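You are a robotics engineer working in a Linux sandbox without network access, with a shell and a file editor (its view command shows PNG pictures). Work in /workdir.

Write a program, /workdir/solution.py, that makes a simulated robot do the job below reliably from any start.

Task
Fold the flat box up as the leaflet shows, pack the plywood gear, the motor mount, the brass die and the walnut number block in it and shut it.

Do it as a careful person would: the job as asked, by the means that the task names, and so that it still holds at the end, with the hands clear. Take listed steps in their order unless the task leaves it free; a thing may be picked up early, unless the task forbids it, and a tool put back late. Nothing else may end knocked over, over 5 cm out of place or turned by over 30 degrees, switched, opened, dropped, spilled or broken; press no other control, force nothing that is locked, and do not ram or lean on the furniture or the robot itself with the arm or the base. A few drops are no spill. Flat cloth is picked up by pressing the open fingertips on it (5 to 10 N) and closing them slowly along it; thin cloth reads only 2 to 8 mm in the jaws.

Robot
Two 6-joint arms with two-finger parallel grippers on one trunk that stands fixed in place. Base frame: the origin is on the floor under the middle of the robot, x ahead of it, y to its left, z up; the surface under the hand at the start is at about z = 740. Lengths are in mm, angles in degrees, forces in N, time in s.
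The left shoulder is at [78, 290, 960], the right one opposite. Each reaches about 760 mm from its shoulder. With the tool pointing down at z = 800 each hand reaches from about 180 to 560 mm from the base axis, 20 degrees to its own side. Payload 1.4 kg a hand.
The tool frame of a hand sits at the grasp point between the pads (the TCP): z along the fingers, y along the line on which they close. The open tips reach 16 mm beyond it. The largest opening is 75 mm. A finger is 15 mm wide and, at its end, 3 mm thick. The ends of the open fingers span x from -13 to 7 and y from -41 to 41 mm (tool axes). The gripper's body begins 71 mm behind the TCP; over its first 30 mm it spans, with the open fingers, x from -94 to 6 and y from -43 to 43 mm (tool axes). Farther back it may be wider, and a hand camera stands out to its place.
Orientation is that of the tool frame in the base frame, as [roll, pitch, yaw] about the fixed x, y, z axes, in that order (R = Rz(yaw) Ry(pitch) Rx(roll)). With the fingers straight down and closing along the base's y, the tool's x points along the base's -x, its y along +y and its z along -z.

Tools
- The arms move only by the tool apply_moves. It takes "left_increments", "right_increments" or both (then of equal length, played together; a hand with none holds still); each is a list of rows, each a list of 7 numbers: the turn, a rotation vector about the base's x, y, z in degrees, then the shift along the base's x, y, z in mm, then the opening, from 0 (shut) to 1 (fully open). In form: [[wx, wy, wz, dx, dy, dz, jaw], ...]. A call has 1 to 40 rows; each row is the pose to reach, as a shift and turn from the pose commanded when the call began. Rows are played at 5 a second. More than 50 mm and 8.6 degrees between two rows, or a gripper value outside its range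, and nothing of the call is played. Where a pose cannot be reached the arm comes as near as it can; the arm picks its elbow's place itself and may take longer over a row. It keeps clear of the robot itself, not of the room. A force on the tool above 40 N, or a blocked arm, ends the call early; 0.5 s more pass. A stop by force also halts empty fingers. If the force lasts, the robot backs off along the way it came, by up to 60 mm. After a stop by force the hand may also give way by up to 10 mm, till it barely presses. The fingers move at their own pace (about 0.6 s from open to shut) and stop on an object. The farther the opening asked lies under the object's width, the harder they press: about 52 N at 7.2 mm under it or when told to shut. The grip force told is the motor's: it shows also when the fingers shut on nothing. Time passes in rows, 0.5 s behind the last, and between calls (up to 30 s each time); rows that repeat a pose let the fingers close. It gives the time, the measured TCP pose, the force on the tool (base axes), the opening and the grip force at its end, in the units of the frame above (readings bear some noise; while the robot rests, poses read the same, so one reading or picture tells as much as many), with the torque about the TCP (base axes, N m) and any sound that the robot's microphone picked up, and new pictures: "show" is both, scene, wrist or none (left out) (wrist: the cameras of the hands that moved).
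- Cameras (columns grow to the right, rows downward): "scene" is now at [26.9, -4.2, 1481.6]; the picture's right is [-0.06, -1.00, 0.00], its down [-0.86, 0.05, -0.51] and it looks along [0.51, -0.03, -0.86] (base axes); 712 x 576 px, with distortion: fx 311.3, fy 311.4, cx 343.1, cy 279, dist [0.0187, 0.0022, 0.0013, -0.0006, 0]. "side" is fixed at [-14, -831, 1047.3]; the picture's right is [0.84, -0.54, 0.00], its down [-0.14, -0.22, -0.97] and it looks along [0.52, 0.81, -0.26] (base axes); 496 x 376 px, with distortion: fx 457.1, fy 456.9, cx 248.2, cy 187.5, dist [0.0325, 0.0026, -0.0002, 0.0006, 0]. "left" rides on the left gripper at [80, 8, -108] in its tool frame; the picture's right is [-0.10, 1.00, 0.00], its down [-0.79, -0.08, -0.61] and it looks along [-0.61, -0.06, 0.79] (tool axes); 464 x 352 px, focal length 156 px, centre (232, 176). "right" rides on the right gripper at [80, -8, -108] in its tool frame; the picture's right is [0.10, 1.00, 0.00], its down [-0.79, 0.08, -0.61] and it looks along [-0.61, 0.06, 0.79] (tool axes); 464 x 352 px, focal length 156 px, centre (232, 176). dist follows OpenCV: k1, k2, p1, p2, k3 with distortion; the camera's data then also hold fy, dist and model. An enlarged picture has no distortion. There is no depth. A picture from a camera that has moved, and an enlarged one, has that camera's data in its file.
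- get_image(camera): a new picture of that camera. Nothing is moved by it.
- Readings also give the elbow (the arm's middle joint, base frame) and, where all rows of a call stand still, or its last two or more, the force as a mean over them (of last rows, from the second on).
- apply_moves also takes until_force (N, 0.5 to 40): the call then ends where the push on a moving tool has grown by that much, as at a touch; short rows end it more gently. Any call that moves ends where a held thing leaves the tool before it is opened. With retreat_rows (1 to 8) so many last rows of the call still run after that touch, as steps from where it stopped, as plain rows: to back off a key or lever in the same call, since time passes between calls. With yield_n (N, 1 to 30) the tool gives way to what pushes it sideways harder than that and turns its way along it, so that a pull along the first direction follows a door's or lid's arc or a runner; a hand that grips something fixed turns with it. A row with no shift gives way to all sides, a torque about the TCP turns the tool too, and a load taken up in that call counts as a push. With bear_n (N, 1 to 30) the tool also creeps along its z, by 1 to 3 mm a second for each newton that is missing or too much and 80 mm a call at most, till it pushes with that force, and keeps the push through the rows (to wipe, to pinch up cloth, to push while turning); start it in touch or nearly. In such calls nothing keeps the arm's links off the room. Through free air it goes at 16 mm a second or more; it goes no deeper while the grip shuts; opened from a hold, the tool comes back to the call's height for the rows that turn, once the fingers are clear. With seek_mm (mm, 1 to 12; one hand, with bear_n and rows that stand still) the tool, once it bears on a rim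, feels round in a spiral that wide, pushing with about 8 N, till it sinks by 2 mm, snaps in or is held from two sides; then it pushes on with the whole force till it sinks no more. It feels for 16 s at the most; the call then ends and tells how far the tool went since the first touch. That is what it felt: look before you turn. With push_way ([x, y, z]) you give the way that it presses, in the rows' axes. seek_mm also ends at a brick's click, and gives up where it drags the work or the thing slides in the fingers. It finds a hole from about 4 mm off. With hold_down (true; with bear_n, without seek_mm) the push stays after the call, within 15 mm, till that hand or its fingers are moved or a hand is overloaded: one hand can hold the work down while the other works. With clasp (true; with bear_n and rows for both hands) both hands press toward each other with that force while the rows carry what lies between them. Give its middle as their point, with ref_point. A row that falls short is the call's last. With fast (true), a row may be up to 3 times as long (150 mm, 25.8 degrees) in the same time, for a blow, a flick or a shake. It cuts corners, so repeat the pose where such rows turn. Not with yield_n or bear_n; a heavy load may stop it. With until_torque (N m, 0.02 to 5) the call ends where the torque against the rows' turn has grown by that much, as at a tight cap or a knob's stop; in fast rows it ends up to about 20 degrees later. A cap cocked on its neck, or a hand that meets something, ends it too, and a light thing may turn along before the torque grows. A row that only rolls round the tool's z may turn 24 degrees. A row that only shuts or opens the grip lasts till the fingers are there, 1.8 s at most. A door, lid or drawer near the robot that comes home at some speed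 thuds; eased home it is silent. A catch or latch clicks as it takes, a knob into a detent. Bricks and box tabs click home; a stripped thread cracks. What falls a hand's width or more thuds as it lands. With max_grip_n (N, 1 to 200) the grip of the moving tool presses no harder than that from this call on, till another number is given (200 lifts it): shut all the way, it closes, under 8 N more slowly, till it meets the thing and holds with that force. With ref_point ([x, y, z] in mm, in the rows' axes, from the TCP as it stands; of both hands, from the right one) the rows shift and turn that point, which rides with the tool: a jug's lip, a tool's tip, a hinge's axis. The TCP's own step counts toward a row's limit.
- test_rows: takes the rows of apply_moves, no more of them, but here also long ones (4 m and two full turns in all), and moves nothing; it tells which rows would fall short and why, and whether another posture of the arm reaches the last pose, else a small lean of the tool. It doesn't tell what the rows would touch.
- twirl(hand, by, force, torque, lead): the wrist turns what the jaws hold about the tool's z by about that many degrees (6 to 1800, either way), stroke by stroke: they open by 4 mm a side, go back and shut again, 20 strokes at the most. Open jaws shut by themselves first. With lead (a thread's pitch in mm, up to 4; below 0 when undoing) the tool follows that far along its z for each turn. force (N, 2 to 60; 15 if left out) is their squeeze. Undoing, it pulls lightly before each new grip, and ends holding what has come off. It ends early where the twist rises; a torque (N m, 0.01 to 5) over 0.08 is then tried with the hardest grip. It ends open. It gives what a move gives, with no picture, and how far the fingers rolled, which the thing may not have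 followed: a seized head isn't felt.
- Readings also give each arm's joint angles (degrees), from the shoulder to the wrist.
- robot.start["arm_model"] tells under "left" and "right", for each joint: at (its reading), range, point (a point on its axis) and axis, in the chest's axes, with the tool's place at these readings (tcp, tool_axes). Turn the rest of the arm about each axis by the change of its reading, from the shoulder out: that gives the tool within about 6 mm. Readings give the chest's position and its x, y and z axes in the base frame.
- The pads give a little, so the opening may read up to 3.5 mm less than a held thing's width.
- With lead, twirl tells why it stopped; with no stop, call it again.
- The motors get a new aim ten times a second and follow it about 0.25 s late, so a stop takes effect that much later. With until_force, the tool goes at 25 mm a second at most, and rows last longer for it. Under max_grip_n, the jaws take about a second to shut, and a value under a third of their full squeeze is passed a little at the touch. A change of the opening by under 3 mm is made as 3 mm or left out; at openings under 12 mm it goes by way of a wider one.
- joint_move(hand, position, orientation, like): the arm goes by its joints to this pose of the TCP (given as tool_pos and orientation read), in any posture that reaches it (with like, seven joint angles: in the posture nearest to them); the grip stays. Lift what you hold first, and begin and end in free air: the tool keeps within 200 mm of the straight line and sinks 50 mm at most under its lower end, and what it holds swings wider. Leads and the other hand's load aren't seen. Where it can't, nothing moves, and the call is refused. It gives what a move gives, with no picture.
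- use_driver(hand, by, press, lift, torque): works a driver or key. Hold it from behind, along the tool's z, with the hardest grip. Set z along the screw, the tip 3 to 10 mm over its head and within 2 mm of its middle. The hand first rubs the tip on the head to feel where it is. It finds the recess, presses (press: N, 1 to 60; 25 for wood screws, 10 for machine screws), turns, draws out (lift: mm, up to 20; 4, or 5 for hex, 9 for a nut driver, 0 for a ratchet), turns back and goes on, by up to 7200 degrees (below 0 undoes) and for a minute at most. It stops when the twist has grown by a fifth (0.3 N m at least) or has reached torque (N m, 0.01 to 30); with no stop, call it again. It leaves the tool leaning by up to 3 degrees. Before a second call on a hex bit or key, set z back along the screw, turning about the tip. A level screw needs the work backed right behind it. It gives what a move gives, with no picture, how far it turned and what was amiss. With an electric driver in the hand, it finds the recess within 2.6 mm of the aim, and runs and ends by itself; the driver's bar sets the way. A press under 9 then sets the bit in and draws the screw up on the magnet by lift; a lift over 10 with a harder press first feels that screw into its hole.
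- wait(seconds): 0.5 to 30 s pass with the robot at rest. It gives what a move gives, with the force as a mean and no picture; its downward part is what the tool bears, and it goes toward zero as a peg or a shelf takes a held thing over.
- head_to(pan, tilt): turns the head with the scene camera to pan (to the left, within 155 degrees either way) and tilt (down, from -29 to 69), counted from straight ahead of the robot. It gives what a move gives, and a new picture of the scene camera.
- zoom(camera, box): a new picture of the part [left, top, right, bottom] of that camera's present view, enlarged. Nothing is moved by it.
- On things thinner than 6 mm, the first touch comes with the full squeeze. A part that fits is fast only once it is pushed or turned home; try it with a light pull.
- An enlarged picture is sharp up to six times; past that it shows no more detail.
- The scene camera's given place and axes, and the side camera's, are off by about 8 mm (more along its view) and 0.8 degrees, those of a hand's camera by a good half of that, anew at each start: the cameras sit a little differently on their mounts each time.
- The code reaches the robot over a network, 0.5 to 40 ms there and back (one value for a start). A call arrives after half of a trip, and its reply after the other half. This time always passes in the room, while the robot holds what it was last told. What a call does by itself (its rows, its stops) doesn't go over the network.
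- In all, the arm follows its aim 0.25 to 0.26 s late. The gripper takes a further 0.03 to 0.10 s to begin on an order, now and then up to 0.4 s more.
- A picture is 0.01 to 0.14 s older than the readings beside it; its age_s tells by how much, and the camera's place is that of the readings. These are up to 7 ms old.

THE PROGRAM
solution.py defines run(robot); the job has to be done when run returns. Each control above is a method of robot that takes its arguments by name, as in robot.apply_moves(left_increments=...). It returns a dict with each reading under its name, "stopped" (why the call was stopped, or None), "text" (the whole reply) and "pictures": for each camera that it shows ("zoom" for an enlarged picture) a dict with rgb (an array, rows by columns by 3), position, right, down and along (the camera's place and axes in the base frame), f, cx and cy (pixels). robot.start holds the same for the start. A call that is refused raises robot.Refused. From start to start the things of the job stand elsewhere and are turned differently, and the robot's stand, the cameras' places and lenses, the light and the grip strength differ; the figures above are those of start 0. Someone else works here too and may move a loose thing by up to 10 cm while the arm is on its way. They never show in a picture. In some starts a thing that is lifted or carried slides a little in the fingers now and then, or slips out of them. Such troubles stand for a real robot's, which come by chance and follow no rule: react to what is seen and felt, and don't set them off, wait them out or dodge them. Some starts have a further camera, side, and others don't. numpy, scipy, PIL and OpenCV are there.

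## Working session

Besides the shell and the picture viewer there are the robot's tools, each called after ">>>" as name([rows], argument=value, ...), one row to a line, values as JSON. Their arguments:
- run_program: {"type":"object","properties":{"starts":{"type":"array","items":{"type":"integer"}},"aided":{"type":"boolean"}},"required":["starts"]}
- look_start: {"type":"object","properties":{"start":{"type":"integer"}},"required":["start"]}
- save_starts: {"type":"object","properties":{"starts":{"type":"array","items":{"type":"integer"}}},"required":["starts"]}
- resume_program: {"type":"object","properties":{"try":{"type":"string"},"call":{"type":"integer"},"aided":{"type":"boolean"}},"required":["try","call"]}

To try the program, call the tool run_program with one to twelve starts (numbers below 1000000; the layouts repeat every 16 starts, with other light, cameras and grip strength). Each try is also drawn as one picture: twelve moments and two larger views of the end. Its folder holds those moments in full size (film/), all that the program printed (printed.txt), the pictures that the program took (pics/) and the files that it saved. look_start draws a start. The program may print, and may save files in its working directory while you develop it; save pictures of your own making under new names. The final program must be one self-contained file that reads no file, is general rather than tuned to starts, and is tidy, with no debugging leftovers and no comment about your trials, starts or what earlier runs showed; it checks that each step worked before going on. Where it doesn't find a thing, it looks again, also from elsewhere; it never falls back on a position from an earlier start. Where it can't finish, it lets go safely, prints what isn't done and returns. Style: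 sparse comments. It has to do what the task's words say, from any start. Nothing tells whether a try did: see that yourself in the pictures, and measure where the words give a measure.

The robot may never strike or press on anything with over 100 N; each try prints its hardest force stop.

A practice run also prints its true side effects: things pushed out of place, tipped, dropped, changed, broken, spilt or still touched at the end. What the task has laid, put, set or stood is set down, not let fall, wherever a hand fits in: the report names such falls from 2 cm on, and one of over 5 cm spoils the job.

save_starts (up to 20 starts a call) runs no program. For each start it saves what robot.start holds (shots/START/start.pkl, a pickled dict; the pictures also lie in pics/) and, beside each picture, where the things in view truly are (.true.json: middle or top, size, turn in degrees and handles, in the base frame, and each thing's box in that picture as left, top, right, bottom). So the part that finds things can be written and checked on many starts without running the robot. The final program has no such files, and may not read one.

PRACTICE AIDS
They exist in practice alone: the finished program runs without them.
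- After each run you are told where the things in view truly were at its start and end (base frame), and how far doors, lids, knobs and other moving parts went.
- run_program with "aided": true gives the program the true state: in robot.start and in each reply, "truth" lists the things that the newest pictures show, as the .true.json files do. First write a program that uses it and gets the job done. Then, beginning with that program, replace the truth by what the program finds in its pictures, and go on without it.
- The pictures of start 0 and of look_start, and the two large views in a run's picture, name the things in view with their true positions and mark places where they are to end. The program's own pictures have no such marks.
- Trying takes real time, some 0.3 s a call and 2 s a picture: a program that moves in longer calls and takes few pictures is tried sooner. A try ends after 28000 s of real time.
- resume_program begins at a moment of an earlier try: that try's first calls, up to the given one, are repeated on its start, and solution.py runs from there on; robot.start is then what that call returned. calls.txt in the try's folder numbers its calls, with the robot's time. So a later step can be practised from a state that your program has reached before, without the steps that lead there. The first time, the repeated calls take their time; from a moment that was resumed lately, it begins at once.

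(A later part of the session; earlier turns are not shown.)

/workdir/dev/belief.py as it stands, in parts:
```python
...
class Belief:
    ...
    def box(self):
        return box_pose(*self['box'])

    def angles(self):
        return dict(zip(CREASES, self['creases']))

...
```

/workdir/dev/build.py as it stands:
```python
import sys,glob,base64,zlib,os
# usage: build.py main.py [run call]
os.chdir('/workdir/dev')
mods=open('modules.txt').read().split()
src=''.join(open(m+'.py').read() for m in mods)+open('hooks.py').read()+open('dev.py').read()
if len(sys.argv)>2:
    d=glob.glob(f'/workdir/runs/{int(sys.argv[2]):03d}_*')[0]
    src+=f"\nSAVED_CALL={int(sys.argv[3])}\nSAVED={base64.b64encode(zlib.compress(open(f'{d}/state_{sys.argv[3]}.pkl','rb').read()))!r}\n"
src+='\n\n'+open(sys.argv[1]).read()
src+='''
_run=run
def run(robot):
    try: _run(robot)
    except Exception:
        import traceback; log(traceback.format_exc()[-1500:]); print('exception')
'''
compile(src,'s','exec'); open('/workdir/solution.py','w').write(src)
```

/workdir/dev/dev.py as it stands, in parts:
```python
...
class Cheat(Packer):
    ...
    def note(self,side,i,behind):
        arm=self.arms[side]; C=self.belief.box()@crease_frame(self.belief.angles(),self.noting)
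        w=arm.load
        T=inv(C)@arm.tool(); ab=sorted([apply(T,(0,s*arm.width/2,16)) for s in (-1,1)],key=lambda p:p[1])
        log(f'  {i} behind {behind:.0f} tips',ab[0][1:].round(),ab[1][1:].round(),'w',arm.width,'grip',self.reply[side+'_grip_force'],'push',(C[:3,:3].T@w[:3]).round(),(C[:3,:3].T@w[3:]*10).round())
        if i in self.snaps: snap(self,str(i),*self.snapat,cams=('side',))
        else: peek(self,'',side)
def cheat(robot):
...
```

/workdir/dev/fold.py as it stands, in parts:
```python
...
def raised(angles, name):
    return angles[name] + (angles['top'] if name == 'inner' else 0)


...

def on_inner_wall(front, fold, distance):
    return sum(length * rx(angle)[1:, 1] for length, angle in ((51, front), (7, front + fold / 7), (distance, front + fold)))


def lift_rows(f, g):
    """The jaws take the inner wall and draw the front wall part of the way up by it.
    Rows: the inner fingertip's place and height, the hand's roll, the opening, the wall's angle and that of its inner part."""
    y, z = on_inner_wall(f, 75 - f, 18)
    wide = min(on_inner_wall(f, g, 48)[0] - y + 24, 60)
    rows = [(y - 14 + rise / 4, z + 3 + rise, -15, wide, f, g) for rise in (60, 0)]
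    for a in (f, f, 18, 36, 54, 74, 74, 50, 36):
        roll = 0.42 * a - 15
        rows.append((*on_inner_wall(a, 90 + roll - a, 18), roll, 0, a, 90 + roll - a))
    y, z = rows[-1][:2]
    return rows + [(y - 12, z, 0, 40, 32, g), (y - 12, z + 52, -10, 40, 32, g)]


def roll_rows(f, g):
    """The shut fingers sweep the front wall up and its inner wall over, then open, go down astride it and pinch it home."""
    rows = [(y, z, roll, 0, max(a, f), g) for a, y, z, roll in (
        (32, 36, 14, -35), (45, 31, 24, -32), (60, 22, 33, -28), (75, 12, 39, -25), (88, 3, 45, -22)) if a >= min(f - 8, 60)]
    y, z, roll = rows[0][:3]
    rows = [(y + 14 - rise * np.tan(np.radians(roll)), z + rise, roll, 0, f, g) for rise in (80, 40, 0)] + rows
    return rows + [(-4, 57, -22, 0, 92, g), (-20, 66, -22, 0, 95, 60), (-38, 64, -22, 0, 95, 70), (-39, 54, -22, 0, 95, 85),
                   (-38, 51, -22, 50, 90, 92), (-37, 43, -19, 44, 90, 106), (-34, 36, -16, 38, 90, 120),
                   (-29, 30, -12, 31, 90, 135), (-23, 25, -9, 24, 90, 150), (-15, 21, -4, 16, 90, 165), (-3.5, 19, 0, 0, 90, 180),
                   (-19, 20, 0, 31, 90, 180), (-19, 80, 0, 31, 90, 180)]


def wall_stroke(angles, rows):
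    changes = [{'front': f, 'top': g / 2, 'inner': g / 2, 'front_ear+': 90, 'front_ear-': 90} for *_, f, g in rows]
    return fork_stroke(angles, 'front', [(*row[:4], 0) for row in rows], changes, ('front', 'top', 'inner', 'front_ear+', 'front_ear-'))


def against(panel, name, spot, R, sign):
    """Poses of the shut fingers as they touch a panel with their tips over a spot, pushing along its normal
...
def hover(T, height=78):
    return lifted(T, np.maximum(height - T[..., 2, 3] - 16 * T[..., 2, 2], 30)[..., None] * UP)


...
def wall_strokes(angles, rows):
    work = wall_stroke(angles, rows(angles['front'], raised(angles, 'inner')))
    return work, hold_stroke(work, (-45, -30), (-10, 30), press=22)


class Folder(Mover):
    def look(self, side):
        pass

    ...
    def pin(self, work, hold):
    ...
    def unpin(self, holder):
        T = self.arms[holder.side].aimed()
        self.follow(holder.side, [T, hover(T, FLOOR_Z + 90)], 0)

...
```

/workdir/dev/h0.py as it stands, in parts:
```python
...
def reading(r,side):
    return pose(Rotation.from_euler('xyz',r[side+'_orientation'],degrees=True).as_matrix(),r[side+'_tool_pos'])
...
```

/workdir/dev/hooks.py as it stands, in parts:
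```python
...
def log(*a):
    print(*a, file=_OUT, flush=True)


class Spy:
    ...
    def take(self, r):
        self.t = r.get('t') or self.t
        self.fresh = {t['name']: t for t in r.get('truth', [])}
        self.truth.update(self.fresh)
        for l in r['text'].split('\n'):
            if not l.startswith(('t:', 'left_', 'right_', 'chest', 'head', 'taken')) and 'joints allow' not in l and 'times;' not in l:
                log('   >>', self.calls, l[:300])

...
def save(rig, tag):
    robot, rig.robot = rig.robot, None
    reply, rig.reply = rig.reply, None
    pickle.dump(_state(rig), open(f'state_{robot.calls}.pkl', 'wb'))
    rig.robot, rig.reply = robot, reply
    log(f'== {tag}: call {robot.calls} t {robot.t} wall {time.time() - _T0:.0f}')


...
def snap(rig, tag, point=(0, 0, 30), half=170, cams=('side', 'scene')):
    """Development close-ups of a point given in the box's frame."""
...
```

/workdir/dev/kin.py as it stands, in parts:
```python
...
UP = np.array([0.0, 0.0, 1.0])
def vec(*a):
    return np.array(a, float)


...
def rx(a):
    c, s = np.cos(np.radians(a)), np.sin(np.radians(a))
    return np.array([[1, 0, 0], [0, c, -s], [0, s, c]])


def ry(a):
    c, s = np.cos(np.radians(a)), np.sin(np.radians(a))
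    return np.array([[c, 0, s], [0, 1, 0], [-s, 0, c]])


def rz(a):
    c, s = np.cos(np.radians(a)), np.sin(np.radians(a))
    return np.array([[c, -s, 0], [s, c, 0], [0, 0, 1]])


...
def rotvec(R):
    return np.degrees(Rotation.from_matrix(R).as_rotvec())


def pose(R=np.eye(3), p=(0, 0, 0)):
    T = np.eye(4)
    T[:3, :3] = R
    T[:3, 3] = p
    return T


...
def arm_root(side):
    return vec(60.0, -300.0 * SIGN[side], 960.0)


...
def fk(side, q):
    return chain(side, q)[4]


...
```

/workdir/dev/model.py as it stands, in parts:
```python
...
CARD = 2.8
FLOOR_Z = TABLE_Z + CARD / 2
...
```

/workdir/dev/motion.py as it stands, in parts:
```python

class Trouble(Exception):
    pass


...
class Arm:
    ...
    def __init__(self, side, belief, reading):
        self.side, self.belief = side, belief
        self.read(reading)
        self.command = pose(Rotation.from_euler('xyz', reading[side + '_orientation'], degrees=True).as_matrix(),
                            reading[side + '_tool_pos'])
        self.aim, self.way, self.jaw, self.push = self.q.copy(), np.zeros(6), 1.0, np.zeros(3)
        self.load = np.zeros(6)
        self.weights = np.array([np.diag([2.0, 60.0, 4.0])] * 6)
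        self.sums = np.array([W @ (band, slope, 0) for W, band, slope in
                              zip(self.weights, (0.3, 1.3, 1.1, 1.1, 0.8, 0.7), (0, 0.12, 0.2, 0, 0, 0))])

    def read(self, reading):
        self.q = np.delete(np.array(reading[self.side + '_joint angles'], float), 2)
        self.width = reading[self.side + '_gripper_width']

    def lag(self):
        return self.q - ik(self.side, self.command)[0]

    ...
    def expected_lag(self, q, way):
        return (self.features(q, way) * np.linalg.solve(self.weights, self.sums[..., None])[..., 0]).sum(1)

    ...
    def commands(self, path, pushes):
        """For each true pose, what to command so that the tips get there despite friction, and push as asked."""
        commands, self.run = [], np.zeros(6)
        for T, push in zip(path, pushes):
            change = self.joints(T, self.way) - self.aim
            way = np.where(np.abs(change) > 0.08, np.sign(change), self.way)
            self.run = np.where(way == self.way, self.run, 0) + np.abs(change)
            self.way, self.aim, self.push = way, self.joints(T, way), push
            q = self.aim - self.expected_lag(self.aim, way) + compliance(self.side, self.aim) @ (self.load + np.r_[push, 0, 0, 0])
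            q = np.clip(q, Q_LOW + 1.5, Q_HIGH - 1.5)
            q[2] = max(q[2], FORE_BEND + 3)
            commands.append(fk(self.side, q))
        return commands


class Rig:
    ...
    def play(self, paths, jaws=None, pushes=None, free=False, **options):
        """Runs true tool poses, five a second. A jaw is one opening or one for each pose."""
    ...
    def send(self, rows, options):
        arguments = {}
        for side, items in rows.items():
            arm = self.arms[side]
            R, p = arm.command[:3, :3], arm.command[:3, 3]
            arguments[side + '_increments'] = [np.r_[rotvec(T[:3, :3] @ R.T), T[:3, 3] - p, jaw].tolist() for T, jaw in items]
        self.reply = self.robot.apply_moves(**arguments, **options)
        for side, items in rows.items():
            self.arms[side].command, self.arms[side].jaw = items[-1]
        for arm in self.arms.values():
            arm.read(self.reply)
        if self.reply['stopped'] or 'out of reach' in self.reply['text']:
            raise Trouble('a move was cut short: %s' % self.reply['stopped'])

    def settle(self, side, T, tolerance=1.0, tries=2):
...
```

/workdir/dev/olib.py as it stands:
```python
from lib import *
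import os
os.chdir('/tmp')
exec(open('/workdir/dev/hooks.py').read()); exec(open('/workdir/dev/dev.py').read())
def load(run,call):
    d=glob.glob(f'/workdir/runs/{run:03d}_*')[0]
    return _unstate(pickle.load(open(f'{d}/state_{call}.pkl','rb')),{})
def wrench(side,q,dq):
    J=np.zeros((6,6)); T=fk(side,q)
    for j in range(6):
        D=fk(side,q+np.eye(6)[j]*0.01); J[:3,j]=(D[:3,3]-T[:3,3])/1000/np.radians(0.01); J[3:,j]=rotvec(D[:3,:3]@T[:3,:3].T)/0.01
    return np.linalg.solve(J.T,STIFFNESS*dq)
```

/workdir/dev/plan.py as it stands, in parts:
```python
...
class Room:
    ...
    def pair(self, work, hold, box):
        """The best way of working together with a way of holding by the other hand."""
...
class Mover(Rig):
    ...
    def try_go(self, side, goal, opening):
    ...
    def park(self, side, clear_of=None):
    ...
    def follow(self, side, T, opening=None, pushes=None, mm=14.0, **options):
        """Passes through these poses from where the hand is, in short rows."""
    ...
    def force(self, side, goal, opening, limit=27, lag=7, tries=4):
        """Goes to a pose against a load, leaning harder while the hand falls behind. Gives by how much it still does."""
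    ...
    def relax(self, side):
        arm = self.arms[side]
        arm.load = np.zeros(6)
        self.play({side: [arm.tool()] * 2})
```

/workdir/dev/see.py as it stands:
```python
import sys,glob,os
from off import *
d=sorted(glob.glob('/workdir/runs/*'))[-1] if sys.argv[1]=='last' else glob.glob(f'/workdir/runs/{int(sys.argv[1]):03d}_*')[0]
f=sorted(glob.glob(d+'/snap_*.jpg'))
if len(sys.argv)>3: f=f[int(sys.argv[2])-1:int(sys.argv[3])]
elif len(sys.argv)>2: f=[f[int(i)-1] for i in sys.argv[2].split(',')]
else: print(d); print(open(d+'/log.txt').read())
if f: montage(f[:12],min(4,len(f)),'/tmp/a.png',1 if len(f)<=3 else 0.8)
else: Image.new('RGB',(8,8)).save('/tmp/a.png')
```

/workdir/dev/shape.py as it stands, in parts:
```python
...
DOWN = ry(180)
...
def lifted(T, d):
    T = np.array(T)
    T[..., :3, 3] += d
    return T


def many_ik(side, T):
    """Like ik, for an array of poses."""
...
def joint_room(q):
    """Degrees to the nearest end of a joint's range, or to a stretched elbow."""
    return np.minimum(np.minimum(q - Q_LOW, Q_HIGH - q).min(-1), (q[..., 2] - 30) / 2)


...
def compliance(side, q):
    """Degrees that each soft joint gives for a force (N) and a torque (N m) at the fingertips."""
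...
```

```bash
cd /workdir/dev; grep -B8 -A1 "98 stopped" ../runs/0*/log.txt | cut -c1-260
python3 - <<'E'
import re
s=open('motion.py').read()
s=s.replace('''        self.read(reading)
        self.command = pose(Rotation.from_euler('xyz', reading[side + '_orientation'], degrees=True).as_matrix(),
                            reading[side + '_tool_pos'])
        self.aim, self.way, self.jaw, self.push = self.q.copy(), np.zeros(6), 1.0, np.zeros(3)
        self.load = np.zeros(6)
''','''        self.read(reading)
        self.restart(reading)
''')
s=s.replace('''    def lag(self):
''','''    def restart(self, reading):
        """At the start, and after a stop, the commanded pose is the measured one."""
        self.command = pose(Rotation.from_euler('xyz', reading[self.side + '_orientation'], degrees=True).as_matrix(),
                            reading[self.side + '_tool_pos'])
        self.aim, self.way, self.jaw = self.q.copy(), np.zeros(6), min(self.width / 75, 1)
        self.push, self.load = np.zeros(3), np.zeros(6)

    def lag(self):
''')
s=s.replace('''        if self.reply['stopped'] or 'out of reach' in self.reply['text']:
            raise Trouble('a move was cut short: %s' % self.reply['stopped'])
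''','''        if self.reply['stopped']:
            for side in rows:
                self.arms[side].restart(self.reply)
            raise Trouble('a move was cut short: %s' % self.reply['stopped'])
''')
open('motion.py','w').write(s)
E
cat > e8.py <<'E'
def run(robot):
    rig=cheat(robot); rig.look('right'); B=rig.belief.box()
    log(B[:3,3], rig.arms['left'].q, rig.arms['right'].q)
    rig.park('right')
    def press(s,R,spot,steps,jaw=0):
        T=against(B,'base',vec(*spot),R,-1)[0]
        q=many_ik(s,hover(T,FLOOR_Z+70))
        if joint_room(q)<3 or not rig.try_go(s,q,0): log('no way',q); return
        rig.follow(s,[lifted(T,5*UP),T],0)
        a=rig.arms[s]; log('POSE',s,R[:,2],a.q)
        for f in steps:
            try: rig.play({s:[T]},{s:jaw if f>=steps[-2] else 0},{s:vec(0,0,-f)})
            except Trouble as e:
                log('  stop at',f,rig.reply[s+'_contact_force']); break
            M=fk(s,a.q); log('  ',f,'lag',a.lag(),'d',(M[:3,3]-a.command[:3,3]).round(),'rot',np.linalg.norm(rotvec(M[:3,:3]@a.command[:3,:3].T)).round(1),'F',rig.reply[s+'_contact_force'])
        rig.follow(s,[T,hover(T,FLOOR_Z+70)],0)
    az=np.degrees(np.arctan2(*(B[:3,3]-arm_root('left'))[1::-1]))
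    for R in (rz(az)@DOWN, rz(az)@ry(-25)@DOWN, rz(az)@ry(-25)@rz(90)@DOWN, rz(az)@rx(25)@ry(-15)@DOWN):
        press('left',R,(50,40),[8,14,18,22,26,30,34])
E
python3 build.py e8.py 6 43
```

```text
../runs/014_start14/log.txt-   (0, 10, -30) right tip [ -6.3 -48.3   0.3] aim [-10.  -50.    1.4] rot [ 0.1 -0.3  1.3] lag [-2.7 -5.7 -2.5  5.7  2.9  0.4] F [ -1.6 -10.   26.7] w 0.0
../runs/014_start14/log.txt-   (0, -5, -30) right tip [-10.1 -50.6  -1.1] aim [-10.  -50.    1.4] rot [-0.2  0.2  1.2] lag [ 0.8 -6.2 -3.5  3.6 -6.8  3. ] F [ 4.   1.7 26. ] w 0.0
../runs/014_start14/log.txt-   (0, -10, -30) right tip [-11.1 -51.7  -2. ] aim [-10.  -50.    1.4] rot [0.  0.3 1.1] lag [  1.9  -6.2  -3.9   2.8 -10.4   3.7] F [ 5.8  5.9 28.8] w 0.0
../runs/014_start14/log.txt-   (0, 0, -30) right tip [ -8.7 -50.2  -0.9] aim [-10.  -50.    1.4] rot [ 0.3 -0.1  1.1] lag [-0.4 -5.9 -3.2  4.3 -3.8  1.9] F [ 0.5 -2.7 26.2] w 0.0
../runs/014_start14/log.txt-   (0, 0, -15) right tip [ -6.8 -50.3   1.3] aim [-10.  -50.    1.4] rot [ 0.3 -0.4  1.1] lag [-0.4 -2.  -1.6  1.9 -1.5  1. ] F [ 1.7 -2.5 12.9] w 0.0
../runs/014_start14/log.txt-      outer [ 42.5 145.5  -0.5] inner [41.9 71.4  0.8] 0.1
../runs/014_start14/log.txt-   seat left tip [ 42.2 108.4   0.1] aim [ 45.  102.5  -0.2] rot [ 1.5  0.6 -0.4] lag [ 0.4 -2.7 -1.6  2.6  0.8  0.6] F [-0.4  1.9 11. ] w 74.1
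../runs/014_start14/log.txt-   >> 98 stops so far: 1
../runs/014_start14/log.txt:   >> 98 stopped in row 4 (left hand): the arm was blocked (hand on something outside); the commanded pose is now the measured one
../runs/014_start14/log.txt-Traceback (most recent call last):
```

>>> resume_program(try="006_start14", call=43, aided=true)

```text
start 14: the program ran to its end; ended at 108 s after 28 calls; force stops 0; side effects: none; picture: runs/036_start14/film.png
truly, at the start (base frame, mm): flat box middle [325.0, -154.0, 741.0], turned 123.0 degrees; plywood gear middle [702.0, 155.0, 749.0], turned 101.0 degrees; flat box inside top [324.0, -155.0, 743.0], turned 123.0 degrees; motor mount middle [558.0, -33.0, 748.0], turned 109.0 degrees; brass die middle [504.0, 60.0, 748.0], turned 18.0 degrees; walnut number block middle [713.0, -9.0, 749.0], turned 27.0 degrees; flat box right side middle [264.0, -60.0, 741.0], turned to -0.0 degrees (shut 90.0, open 0.0); flat box back wall middle [236.0, -213.0, 741.0], turned to -0.0 degrees (shut 90.0, open 0.0); flat box front wall middle [415.0, -96.0, 741.0], turned to -0.0 degrees (shut 90.0, open 0.0); flat box right back ear middle [175.0, -119.0, 741.0], turned to 0.0 degrees (shut 90.0, open 0.0); flat box right front ear middle [354.0, -2.0, 741.0], turned to -0.0 degrees (shut 90.0, open 0.0); flat box left side middle [387.0, -248.0, 741.0], turned to 0.0 degrees (shut 90.0, open 0.0); flat box wall top middle [439.0, -80.0, 741.0], turned to -0.0 degrees (shut 90.0, open 0.0); flat box inner wall middle [463.0, -64.0, 741.0], turned to -0.0 degrees (shut 90.0, open 0.0); flat box left back ear middle [297.0, -306.0, 741.0], turned to 0.0 degrees (shut 90.0, open 0.0); flat box left front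 ear middle [477.0, -189.0, 741.0], turned to -0.0 degrees (shut 90.0, open 0.0)
truly, at the end (base frame, mm): flat box middle [328.0, -160.0, 742.0], turned 122.0 degrees; plywood gear middle [702.0, 155.0, 749.0], turned 101.0 degrees; flat box inside top [327.0, -161.0, 743.0], turned 122.0 degrees; motor mount middle [558.0, -33.0, 748.0], turned 109.0 degrees; brass die middle [504.0, 60.0, 748.0], turned 18.0 degrees; walnut number block middle [713.0, -9.0, 749.0], turned 27.0 degrees; flat box right side middle [268.0, -65.0, 742.0], turned to 0.1 degrees (shut 90.0, open 0.0); flat box front wall middle [419.0, -103.0, 742.0], turned to 0.0 degrees (shut 90.0, open 0.0); flat box right front ear middle [359.0, -8.0, 742.0], turned to 0.0 degrees (shut 90.0, open 0.0); flat box wall top middle [443.0, -88.0, 742.0], turned to -0.0 degrees (shut 90.0, open 0.0); flat box inner wall middle [467.0, -73.0, 742.0], turned to -0.0 degrees (shut 90.0, open 0.0); flat box back wall middle [237.0, -217.0, 742.0], turned to -0.0 degrees (shut 90.0, open 0.0); flat box right back ear middle [178.0, -122.0, 742.0], turned to 0.0 degrees (shut 90.0, open 0.0); flat box left side middle [388.0, -255.0, 742.0], turned to 0.0 degrees (shut 90.0, open 0.0); flat box left front ear middle [479.0, -198.0, 742.0], turned to 0.0 degrees (shut 90.0, open 0.0); flat box left back ear middle [297.0, -312.0, 742.0], turned to 0.0 degrees (shut 90.0, open 0.0)
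truly, parts that move: flat box right side turns from 90 (shut) to 0 (open) degrees: -0 at the start, -0 to 0.1 on the way, 0.1 at the end; flat box back wall turns from 90 (shut) to 0 (open) degrees: -0 at the start, -0 to -0 on the way, -0 at the end; flat box front wall turns from 90 (shut) to 0 (open) degrees: -0 at the start, -0 to -0 on the way, 0 at the end; flat box right back ear turns from 90 (shut) to 0 (open) degrees: 0 at the start, 0 to 0 on the way, 0 at the end; flat box right front ear turns from 90 (shut) to 0 (open) degrees: -0 at the start, -0 to -0 on the way, 0 at the end; flat box left side turns from 90 (shut) to 0 (open) degrees: 0 at the start, 0 to 0 on the way, 0 at the end; flat box wall top turns from 90 (shut) to 0 (open) degrees: -0 at the start, -0 to -0 on the way, -0 at the end; flat box inner wall turns from 90 (shut) to 0 (open) degrees: -0 at the start, -0 to -0 on the way, -0 at the end
```

```bash
cd /workdir/dev; python3 see.py last
```

```text
/workdir/runs/036_start14
{'name': 'flat box', 'centre': [325.0, -154.0, 741.0], 'size': [173.0, 163.0, 3.0], 'yaw': 123.0, 'tilt': 0, 'foot_top_z': [740.0, 743.0]} [ 327.2 -155.8   32.2]
       plywood gear [702.0, 155.0, 749.0] 101.0 0 [51.0, 50.0, 18.0]
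       motor mount [558.0, -33.0, 748.0] 109.0 0 [56.0, 40.0, 16.0]
       brass die [504.0, 60.0, 748.0] 18.0 0 [34.0, 34.0, 16.0]
       walnut number block [713.0, -9.0, 749.0] 27.0 0 [58.0, 36.0, 18.0]
   look 70.3 box 325,-154,741 33 t0 
[ 327.2 -155.8  741.4] [ 63.3  60.8  42.3  63.6 112.7 -59.4] [-26.5   0.5 107.4  71.8  88.4  13.7]
no way [54.4 78.1 13.8 88.1 90.  -5.2]
POSE left [ 0.2 -0.4 -0.9] [51.8 47.4 90.4 19.9 84.1 -5.5]
   8 lag [ 0.2 -4.3 -2.6 -0.8  0.4 -0.6] d [ 23. -30.  43.] rot 7.8 F [-0.2, 1.3, 13.8]
   14 lag [ 0.2 -6.4 -3.7 -2.3  0.1 -0.5] d [ 38. -49.  62.] rot 12.4 F [-0.9, 2.0, 22.1]
   18 lag [ 0.2 -7.8 -3.9 -3.7  0.  -0.5] d [ 47. -61.  72.] rot 15.5 F [-1.3, 2.2, 24.7]
   22 lag [ 0.2 -8.9 -4.6 -4.5 -0.1 -0.5] d [ 55. -73.  79.] rot 18.1 F [-1.3, 1.6, 29.4]
   26 lag [  0.3 -10.   -5.4  -5.5  -0.3  -0.4] d [ 64. -87.  87.] rot 21.0 F [-1.2, 1.4, 33.1]
   >> 54 stops so far: 1
   >> 54 stopped in row 1 (left hand): the arm was blocked (hand on something outside); the commanded pose is now the measured one
  stop at 30 [-1.2, 1.0, 7.3]
   >> 55 stops so far: 1
   >> 56 stops so far: 1
   >> 57 stops so far: 1
POSE left [ 0.2 -0.4 -0.9] [ 44.2  45.2 102.3  10.4  78.6  77.5]
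   >> 58 stops so far: 1
   8 lag [-1.1 -4.  -0.7 -4.  -5.  -1.1] d [ 21. -28.  42.] rot 10.0 F [-1.1, 3.4, 15.9]
   >> 59 stops so far: 1
   14 lag [-1.2 -5.9 -1.9 -6.3 -7.2 -0.7] d [ 36. -51.  63.] rot 15.8 F [-3.2, 5.4, 22.3]
   >> 60 stops so far: 1
   18 lag [-1.3 -6.7 -2.7 -7.5 -8.6 -0.3] d [ 46. -65.  72.] rot 18.9 F [-3.4, 5.0, 26.8]
   >> 61 stops so far: 1
   22 lag [-1.3 -8.  -3.3 -8.8 -9.6 -0. ] d [ 55. -79.  81.] rot 22.2 F [-4.5, 7.0, 30.6]
   >> 62 stops so far: 2
   >> 62 stopped in row 1 (left hand): the arm was blocked (hand on something outside); the commanded pose is now the measured one
  stop at 26 [0.5, 2.2, 7.1]
   >> 63 stops so far: 2
   >> 64 stops so far: 2
   >> 65 stops so far: 2
POSE left [ 0.5 -0.  -0.9] [ 62.8  55.7  77.7  34.  115.2  -3.6]
   >> 66 stops so far: 2
   8 lag [ 1.2 -5.2  1.4 -2.   6.3 -0.1] d [ 16. -15.  42.] rot 8.5 F [-1.8, -0.1, 14.0]
   >> 67 stops so far: 2
   14 lag [ 1.6 -6.9  0.2 -2.5  9.1 -1. ] d [ 28. -28.  61.] rot 12.7 F [-3.3, 1.6, 21.6]
   >> 68 stops so far: 2
   18 lag [ 1.8 -8.  -0.5 -2.6 11.2 -1.4] d [ 37. -36.  73.] rot 15.6 F [-4.8, 0.2, 25.6]
   >> 69 stops so far: 2
   22 lag [ 1.9 -8.8 -1.3 -2.8 12.7 -1.9] d [ 46. -44.  81.] rot 17.8 F [-4.9, 1.3, 29.5]
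   >> 70 stops so far: 3
   >> 70 stopped in row 1 (left hand): the arm was blocked (hand on something outside); the commanded pose is now the measured one
  stop at 26 [-1.0, 0.9, 5.8]
   >> 71 stops so far: 3
```

```bash
cd /workdir/dev; python3 - <<'E'
s=open('fold.py').read()
a=s.index('def on_inner_wall'); b=s.index('def lift_rows')
s=s[:a]+'''def on_inner_wall(front, fold, distance):
    top = np.interp(fold, (0, 80, 120, 180), (0, 13, 30, 75))
    return sum(length * rx(angle)[1:, 1] for length, angle in ((51, front), (7, front + top), (distance, front + fold)))


'''+s[b:]
a=s.index('def roll_rows'); b=s.index('def wall_stroke(')
s=s[:a]+'''def roll_rows(f, g):
    """One fingertip pushes the inner wall up and over, which raises the front wall; then the jaws pinch the two together."""
    rows = []
    for front, fold, roll in ((f, g, -25), (f + 8, g + 8, -25), (max(f + 14, 24), g + 15, -25), (45, 68, -25), (62, 76, -22),
                              (74, 88, -20), (77, 104, -20), (79, 120, -18), (81, 135, -15), (84, 150, -10), (87, 165, -5),
                              (90, 180, 0)):
        tip = on_inner_wall(front, fold, 36) - 1.4 * rx(front + fold)[1:, 2] + (np.interp(front + fold, (50, 80, 170), (10, 4, 0)), 0)
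        to_wall = (1.4 + tip @ rx(front)[1:, 2]) / np.sin(np.radians(front - roll))
        opening = np.interp(fold, (60, 76, 120, 165, 180), (0, 14, 3, 0, -9)) + to_wall if front > 50 else 25 * (front > 30)
        rows.append((*tip, roll, max(opening, 0), front, fold))
    y, z = rows[0][:2]
    return [(y + 12 + rise / 3, z + rise, -25, 0, f, g) for rise in (70, 35, 0)] + rows + [(-19, z, 0, 31, 90, 180) for z in (20, 80)]


'''+s[b:]
open('fold.py','w').write(s)
s=open('motion.py').read()
s=s.replace('''            q = self.aim - self.expected_lag(self.aim, way) + compliance(self.side, self.aim) @ (self.load + np.r_[push, 0, 0, 0])
''','''            lean = compliance(self.side, self.aim) @ (self.load + np.r_[push, 0, 0, 0])
            q = self.aim - self.expected_lag(self.aim, way) + lean / max(1, np.abs(lean).max() / MOST_LEAN)
''')
s=s.replace('''class Trouble''','''MOST_LEAN = 7.5


class Trouble''')
open('motion.py','w').write(s)
s=open('hooks.py').read()
s=s.replace("'head', 'taken')","'head', 'taken', 'stops so')")
open('hooks.py','w').write(s)
E
cat > e7.py <<'E'
def run(robot):
    rig=cheat(robot); rig.look('right')
    rows=roll_rows(rig.belief['front'],raised(rig.belief.angles(),'inner')); log(np.array(rows).round())
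    way,holder=rig.pin(*wall_strokes(rig.belief.angles(),roll_rows))
    T=rig.belief.box()@way.T; s=way.side; log(s,way.score,holder.T[2][:3,3],rotvec(way.T[-1][:3,:3]@DOWN))
    rig.noting='front'; rig.snaps=(6,8,9,10,11,12,13,14); rig.snapat=((90,0,35),110)
    rig.follow(s,T[:3],0)
    for i in range(3,len(T)-2):
        b=rig.force(s,T[i],way.opening[i],limit=20); rig.note(s,i,b)
        if b>25: break
    rig.relax(s)
    rig.follow(s,T[-2:],way.opening[-2:])
    rig.unpin(holder); rig.look(s)
    snap(rig,'end',*rig.snapat,cams=('side',s))
    save(rig,'front')
E
python3 build.py e7.py 32 285; cat > t2.py <<'E'
from olib import *
rig=load(32,285); A=rig.belief.angles()
print(np.array(roll_rows(0,46)).round())
w,h=wall_strokes(A,roll_rows); print(len(w.T),len(h.T)); b=rig.room.pair(w,h,rig.belief.box()); print(b and b[0])
E
python3 t2.py
```

```text
[[129.  96. -25.   0.   0.  46.]
 [118.  61. -25.   0.   0.  46.]
 [106.  26. -25.   0.   0.  46.]
 [ 94.  26. -25.   0.   0.  46.]
 [ 83.  40. -25.   0.   8.  54.]
 [ 61.  60. -25.   0.  24.  61.]
 [ 30.  76. -25.  25.  45.  68.]
 [  1.  77. -22.  50.  62.  76.]
 [-19.  68. -20.  50.  74.  88.]
 [-26.  57. -20.  47.  77. 104.]
 [-27.  46. -18.  40.  79. 120.]
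 [-26.  36. -15.  35.  81. 135.]
 [-22.  27. -10.  27.  84. 150.]
 [-16.  21.  -5.  18.  87. 165.]
 [ -8.  17.   0.   1.  90. 180.]
 [-19.  20.   0.  31.  90. 180.]
 [-19.  80.   0.  31.  90. 180.]]
42 368
16.093247569044326
```

>>> resume_program(try="032_start14", call=285, aided=true)

```text
start 14: the program ran to its end; ended at 492 s after 38 calls; force stops 0; side effects: none; picture: runs/037_start14/film.png
truly, at the start (base frame, mm): flat box middle [325.0, -154.0, 741.0], turned 123.0 degrees; plywood gear middle [702.0, 155.0, 749.0], turned 101.0 degrees; flat box inside top [324.0, -155.0, 743.0], turned 123.0 degrees; motor mount middle [558.0, -33.0, 748.0], turned 109.0 degrees; brass die middle [504.0, 60.0, 748.0], turned 18.0 degrees; walnut number block middle [713.0, -9.0, 749.0], turned 27.0 degrees; flat box right side middle [264.0, -60.0, 741.0], turned to -0.0 degrees (shut 90.0, open 0.0); flat box back wall middle [236.0, -213.0, 741.0], turned to -0.0 degrees (shut 90.0, open 0.0); flat box front wall middle [415.0, -96.0, 741.0], turned to -0.0 degrees (shut 90.0, open 0.0); flat box right back ear middle [175.0, -119.0, 741.0], turned to 0.0 degrees (shut 90.0, open 0.0); flat box right front ear middle [354.0, -2.0, 741.0], turned to -0.0 degrees (shut 90.0, open 0.0); flat box left side middle [387.0, -248.0, 741.0], turned to 0.0 degrees (shut 90.0, open 0.0); flat box wall top middle [439.0, -80.0, 741.0], turned to -0.0 degrees (shut 90.0, open 0.0); flat box inner wall middle [463.0, -64.0, 741.0], turned to -0.0 degrees (shut 90.0, open 0.0); flat box left back ear middle [297.0, -306.0, 741.0], turned to 0.0 degrees (shut 90.0, open 0.0); flat box left front ear middle [477.0, -189.0, 741.0], turned to -0.0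 degrees (shut 90.0, open 0.0)
truly, at the end (base frame, mm): flat box middle [393.0, -80.0, 741.0], turned 171.0 degrees; plywood gear middle [701.0, 121.0, 765.0], turned 148.0 degrees; flat box inside top [392.0, -82.0, 743.0], turned 171.0 degrees; motor mount middle [596.0, -128.0, 748.0], turned 90.0 degrees; brass die middle [614.0, 34.0, 748.0], turned 0.0 degrees; walnut number block middle [684.0, -36.0, 749.0], turned 27.0 degrees; flat box right front ear middle [337.0, 17.0, 776.0], turned to 73.5 degrees (shut 90.0, open 0.0); flat box front wall middle [410.0, 26.0, 741.0], turned to -0.0 degrees (shut 90.0, open 0.0); flat box left back ear middle [448.0, -178.0, 775.0], turned to 70.4 degrees (shut 90.0, open 0.0); flat box left front ear middle [475.0, -5.0, 775.0], turned to 73.5 degrees (shut 90.0, open 0.0); flat box inner wall middle [418.0, 75.0, 760.0], turned to 43.0 degrees (shut 90.0, open 0.0); flat box wall top middle [414.0, 55.0, 742.0], turned to 3.4 degrees (shut 90.0, open 0.0); flat box left side middle [487.0, -95.0, 766.0], turned to 69.3 degrees (shut 90.0, open 0.0); flat box right back ear middle [309.0, -153.0, 776.0], turned to 75.2 degrees (shut 90.0, open 0.0); flat box back wall middle [376.0, -186.0, 742.0], turned to 0.1 degrees (shut 90.0, open 0.0); flat box right side middle [298.0, -64.0, 765.0], turned to 67.6 degrees (shut 90.0, open 0.0)
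truly, parts that move: flat box right side turns from 90 (shut) to 0 (open) degrees: -0 at the start, -0 to 67.6 on the way, 67.6 at the end; flat box back wall turns from 90 (shut) to 0 (open) degrees: -0 at the start, -0 to 0.2 on the way, 0.1 at the end; flat box front wall turns from 90 (shut) to 0 (open) degrees: -0 at the start, -0.4 to 3.8 on the way, -0 at the end; flat box right back ear turns from 90 (shut) to 0 (open) degrees: 0 at the start, 0 to 75.2 on the way, 75.2 at the end; flat box right front ear turns from 90 (shut) to 0 (open) degrees: -0 at the start, -0 to 73.5 on the way, 73.5 at the end; flat box left side turns from 90 (shut) to 0 (open) degrees: 0 at the start, 0 to 69.3 on the way, 69.3 at the end; flat box wall top turns from 90 (shut) to 0 (open) degrees: -0 at the start, -0 to 4.6 on the way, 3.4 at the end; flat box inner wall turns from 90 (shut) to 0 (open) degrees: -0 at the start, -0 to 46 on the way, 43 at the end
```

```bash
cd /workdir/dev; python3 see.py last | tail -n +20
```

```text
   look 466.5 box 393,-80,742 81 t0 side-=68.2
   look 471.3 box 393,-80,741 81 t0 back_ear-=72.2
left 11.021260242152668 [-34.4 -12.5  17.7] [ -9.4  -9.4 -89.6]
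  3 behind 2 tips [95. 28.] [95. 28.] w 0.0 grip 38.6 push [-0. -0. -0.] [ 0. -0. -0.]
   *  box 393,-80,741 81 t0 side-=69.1
  4 behind 4 tips [87. 41.] [87. 41.] w 0.0 grip 39.0 push [-1. -1.  0.] [-0. -0. -0.]
   *  box 393,-80,741 81 t0 front=3.8 inner=46.0 top=4.6
  5 behind 2 tips [61. 63.] [61. 63.] w 0.0 grip 38.8 push [-1. -0.  0.] [-1. -1. -0.]
   *  box 393,-80,741 81 t0 front=-0.0 inner=43.0 top=3.4
  6 behind 2 tips [29. 79.] [52. 68.] w 25.5 grip 0.1 push [-1. -0. -0.] [-1. -1.  0.]
   [1] 6 side: box 393,-80,741 81 t0 
  7 behind 3 tips [ 1. 81.] [47. 62.] w 50.3 grip 0.1 push [ 0. -0. -1.] [-0. -0.  0.]
   *  box 393,-80,741 81 t0 
  8 behind 1 tips [-18.  70.] [29. 53.] w 50.3 grip 0.1 push [ 0. -1. -1.] [ 0. -0.  0.]
   [2] 8 side: box 393,-80,741 81 t0 
  9 behind 2 tips [-26.  59.] [19. 43.] w 47.3 grip 0.0 push [-0. -0. -0.] [ 0. -0.  0.]
   [3] 9 side: box 393,-80,741 81 t0 back_ear-=71.3
  10 behind 2 tips [-28.  50.] [10. 37.] w 40.5 grip 0.2 push [-0. -0. -0.] [ 0. -1. -0.]
   [4] 10 side: box 393,-80,741 81 t0 
  11 behind 1 tips [-26.  39.] [ 8. 30.] w 34.3 grip 0.2 push [-0. -0. -0.] [ 0. -0. -0.]
   [5] 11 side: box 393,-80,741 81 t0 
  12 behind 2 tips [-23.  29.] [ 4. 24.] w 27.5 grip 0.0 push [-0.  0. -0.] [-0. -0. -0.]
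   [6] 12 side: box 393,-80,741 81 t0 
  13 behind 1 tips [-17.  23.] [ 2. 21.] w 18.4 grip 0.0 push [-0.  0.  0.] [-0. -0. -0.]
   [7] 13 side: box 393,-80,741 81 t0 
  14 behind 2 tips [-9. 21.] [-9. 21.] w 0.0 grip 37.3 push [-0.  1. -0.] [-1. -0. -0.]
   [8] 14 side: box 393,-80,741 81 t0 
   look 492.3 box 393,-80,741 81 t0 back_ear-=70.4
   [9] end side: box 393,-80,741 81 t0 
   [10] end left: box 393,-80,741 81 t0 
== front: call 323 t 492.3 wall 48
```

View /tmp/a.png

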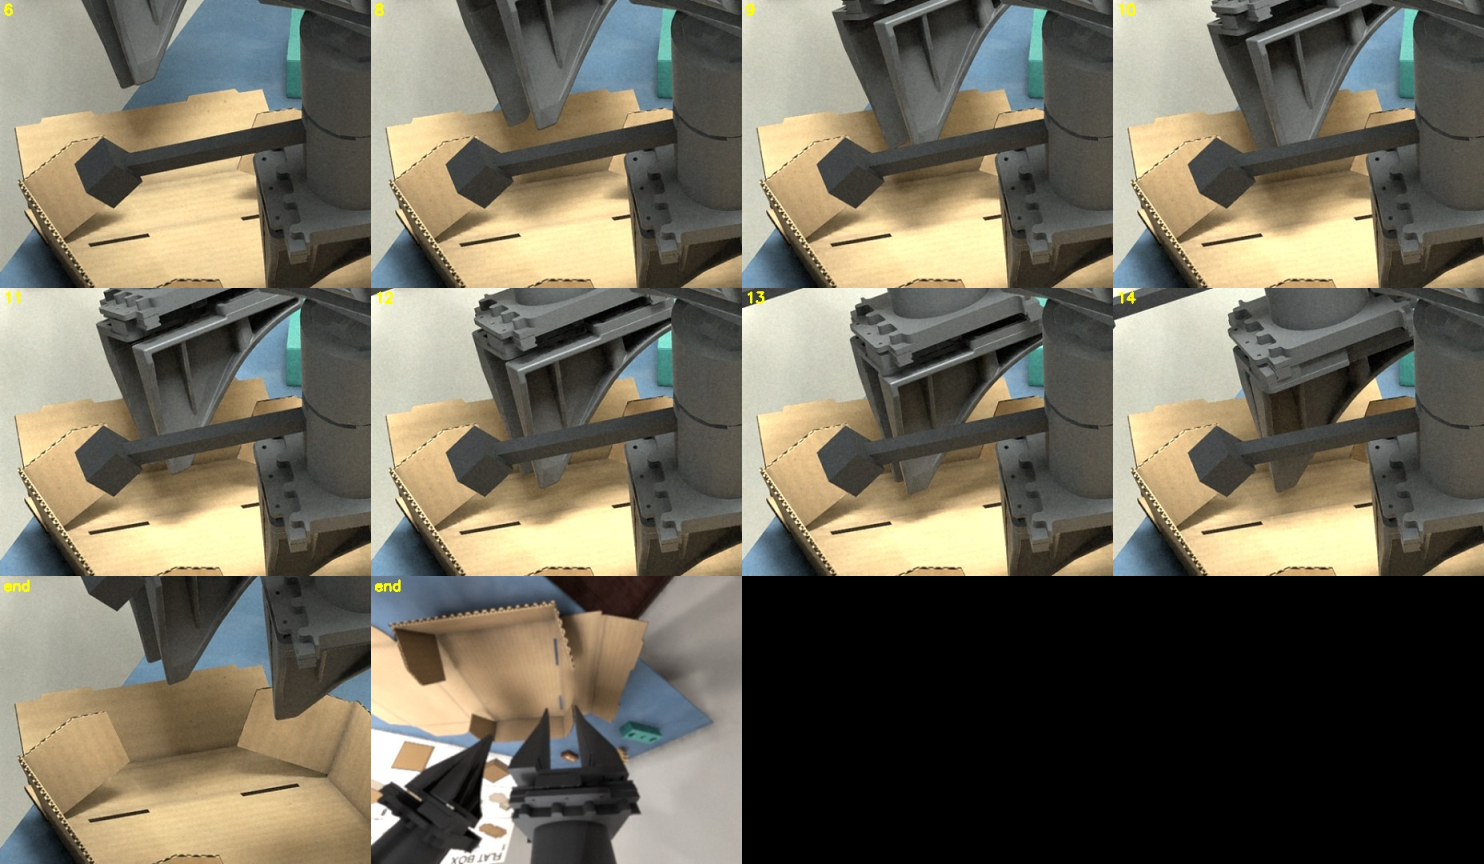

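```bash
cd /workdir/dev; python3 - <<'E'
s=open('fold.py').read()
old=s[s.index("        tip = on_inner_wall(front, fold, 36)"):s.index("        to_wall =")]
s=s.replace(old,'''        distance, slope = np.interp(fold, (55, 88), (27, 36)), front + fold
        off = np.interp(slope, (110, 170), (4, 1)) + (48 - distance) * np.tan(np.radians(max(92 + roll - slope, 0)))
        tip = on_inner_wall(front, fold, distance) - off * rx(slope)[1:, 2] - (0, CARD / 2)
''')
open('fold.py','w').write(s)
E
sed -i 's/; log(np.array(rows).round())//' e7.py; python3 build.py e7.py 32 285; python3 t2.py
```

```text
[[121.  81. -25.   0.   0.  46.]
 [109.  46. -25.   0.   0.  46.]
 [ 97.  11. -25.   0.   0.  46.]
 [ 85.  11. -25.   0.   0.  46.]
 [ 75.  29. -25.   0.   8.  54.]
 [ 59.  51. -25.   0.  24.  61.]
 [ 32.  70. -25.  25.  45.  68.]
 [  3.  74. -22.  48.  62.  76.]
 [-20.  67. -20.  50.  74.  88.]
 [-26.  56. -20.  46.  77. 104.]
 [-27.  45. -18.  40.  79. 120.]
 [-25.  35. -15.  34.  81. 135.]
 [-22.  26. -10.  27.  84. 150.]
 [-16.  19.  -5.  18.  87. 165.]
 [ -8.  15.   0.   0.  90. 180.]
 [-19.  20.   0.  31.  90. 180.]
 [-19.  80.   0.  31.  90. 180.]]
40 368
16.035687885757294
```

>>> resume_program(try="032_start14", call=285, aided=true)

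```text
start 14: the program ran to its end; ended at 503 s after 52 calls; force stops 0; side effects: none; picture: runs/038_start14/film.png
truly, at the start (base frame, mm): flat box middle [325.0, -154.0, 741.0], turned 123.0 degrees; plywood gear middle [702.0, 155.0, 749.0], turned 101.0 degrees; flat box inside top [324.0, -155.0, 743.0], turned 123.0 degrees; motor mount middle [558.0, -33.0, 748.0], turned 109.0 degrees; brass die middle [504.0, 60.0, 748.0], turned 18.0 degrees; walnut number block middle [713.0, -9.0, 749.0], turned 27.0 degrees; flat box right side middle [264.0, -60.0, 741.0], turned to -0.0 degrees (shut 90.0, open 0.0); flat box back wall middle [236.0, -213.0, 741.0], turned to -0.0 degrees (shut 90.0, open 0.0); flat box front wall middle [415.0, -96.0, 741.0], turned to -0.0 degrees (shut 90.0, open 0.0); flat box right back ear middle [175.0, -119.0, 741.0], turned to 0.0 degrees (shut 90.0, open 0.0); flat box right front ear middle [354.0, -2.0, 741.0], turned to -0.0 degrees (shut 90.0, open 0.0); flat box left side middle [387.0, -248.0, 741.0], turned to 0.0 degrees (shut 90.0, open 0.0); flat box wall top middle [439.0, -80.0, 741.0], turned to -0.0 degrees (shut 90.0, open 0.0); flat box inner wall middle [463.0, -64.0, 741.0], turned to -0.0 degrees (shut 90.0, open 0.0); flat box left back ear middle [297.0, -306.0, 741.0], turned to 0.0 degrees (shut 90.0, open 0.0); flat box left front ear middle [477.0, -189.0, 741.0], turned to -0.0 degrees (shut 90.0, open 0.0)
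truly, at the end (base frame, mm): flat box middle [393.0, -80.0, 741.0], turned 171.0 degrees; plywood gear middle [701.0, 121.0, 765.0], turned 148.0 degrees; flat box inside top [392.0, -81.0, 743.0], turned 171.0 degrees; motor mount middle [596.0, -128.0, 748.0], turned 90.0 degrees; brass die middle [614.0, 34.0, 748.0], turned 0.0 degrees; walnut number block middle [684.0, -36.0, 749.0], turned 27.0 degrees; flat box right front ear middle [337.0, 17.0, 776.0], turned to 73.5 degrees (shut 90.0, open 0.0); flat box front wall middle [410.0, 26.0, 742.0], turned to 0.0 degrees (shut 90.0, open 0.0); flat box left front ear middle [475.0, -5.0, 775.0], turned to 73.5 degrees (shut 90.0, open 0.0); flat box left back ear middle [448.0, -178.0, 775.0], turned to 70.1 degrees (shut 90.0, open 0.0); flat box inner wall middle [418.0, 76.0, 760.0], turned to 43.0 degrees (shut 90.0, open 0.0); flat box wall top middle [414.0, 55.0, 742.0], turned to 2.3 degrees (shut 90.0, open 0.0); flat box left side middle [487.0, -95.0, 766.0], turned to 69.4 degrees (shut 90.0, open 0.0); flat box right back ear middle [309.0, -153.0, 776.0], turned to 75.2 degrees (shut 90.0, open 0.0); flat box back wall middle [376.0, -185.0, 742.0], turned to 0.1 degrees (shut 90.0, open 0.0); flat box right side middle [298.0, -64.0, 765.0], turned to 67.6 degrees (shut 90.0, open 0.0)
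truly, parts that move: flat box right side turns from 90 (shut) to 0 (open) degrees: -0 at the start, -0 to 67.6 on the way, 67.6 at the end; flat box back wall turns from 90 (shut) to 0 (open) degrees: -0 at the start, -0 to 0.2 on the way, 0.1 at the end; flat box front wall turns from 90 (shut) to 0 (open) degrees: -0 at the start, -0.4 to 10.8 on the way, 0 at the end; flat box right back ear turns from 90 (shut) to 0 (open) degrees: 0 at the start, 0 to 75.2 on the way, 75.2 at the end; flat box right front ear turns from 90 (shut) to 0 (open) degrees: -0 at the start, -0 to 73.5 on the way, 73.5 at the end; flat box left side turns from 90 (shut) to 0 (open) degrees: 0 at the start, 0 to 69.4 on the way, 69.4 at the end; flat box wall top turns from 90 (shut) to 0 (open) degrees: -0 at the start, -0 to 8.7 on the way, 2.3 at the end; flat box inner wall turns from 90 (shut) to 0 (open) degrees: -0 at the start, -0 to 64.7 on the way, 43 at the end
```

```bash
cd /workdir/dev; python3 see.py last | tail -n +4
```

```text
   look 472.6 box 393,-80,741 81 t0 back_ear-=72.0 side-=69.2
left 11.021260242152668 [-34.4 -12.5  17.7] [ -9.4  -9.4 -89.6]
  3 behind 3 tips [87. 14.] [87. 14.] w 0.0 grip 38.8 push [-0. -0. -0.] [ 0. -0.  0.]
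   *  box 393,-80,741 81 t0 
  4 behind 5 tips [80. 29.] [80. 29.] w 0.0 grip 38.8 push [-1. -1.  0.] [ 0. -0. -0.]
   *  box 393,-80,741 81 t0 front=4.7 inner=48.8 top=5.1
  5 behind 4 tips [63. 52.] [63. 52.] w 0.0 grip 38.4 push [-1. -2.  1.] [-1. -1. -0.]
   *  box 393,-80,741 81 t0 front=10.6 inner=64.7 top=8.7
  6 behind 7 tips [27. 78.] [50. 67.] w 25.2 grip 0.0 push [-1.  1. -3.] [-4. -0. -0.]
   [1] 6 side: box 393,-80,741 81 t0 front=0.0 inner=43.0 top=2.3
  7 behind 8 tips [ 7. 69.] [52. 52.] w 47.6 grip 0.0 push [-2.  1.  5.] [-3. -3. -1.]
   *  box 393,-80,741 81 t0 back_ear-=71.0
  8 behind 6 tips [-21.  74.] [27. 57.] w 50.7 grip 0.2 push [-2.  2. -1.] [-4. -3.  0.]
   [2] 8 side: box 393,-80,741 81 t0 
  9 behind 6 tips [-22.  59.] [23. 44.] w 47.6 grip 0.0 push [-3.  1. -2.] [-3. -4.  1.]
   [3] 9 side: box 393,-80,741 81 t0 
  10 behind 3 tips [-28.  44.] [10. 32.] w 39.8 grip 0.2 push [-1.  1.  2.] [-3. -4.  0.]
   [4] 10 side: box 393,-80,741 81 t0 
  11 behind 2 tips [-25.  38.] [ 8. 29.] w 34.0 grip 0.0 push [-2.  0. -1.] [-3. -3.  0.]
   [5] 11 side: box 393,-80,741 81 t0 
  12 behind 6 tips [-21.  25.] [ 6. 20.] w 26.9 grip 0.1 push [-1.  1. -1.] [-3. -3.  0.]
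   [6] 12 side: box 393,-80,741 81 t0 
  13 behind 4 tips [-19.  22.] [-1. 20.] w 18.0 grip 0.1 push [-1.  1. -1.] [-2. -3.  0.]
   [7] 13 side: box 393,-80,741 81 t0 
  14 behind 2 tips [-9. 17.] [-9. 17.] w 0.0 grip 42.4 push [-1.  1. -0.] [-2. -3.  0.]
   [8] 14 side: box 393,-80,741 81 t0 
   look 503.3 box 393,-80,741 81 t0 back_ear-=70.1
   [9] end side: box 393,-80,741 81 t0 
   [10] end left: box 393,-80,741 81 t0 
== front: call 337 t 503.3 wall 59
```

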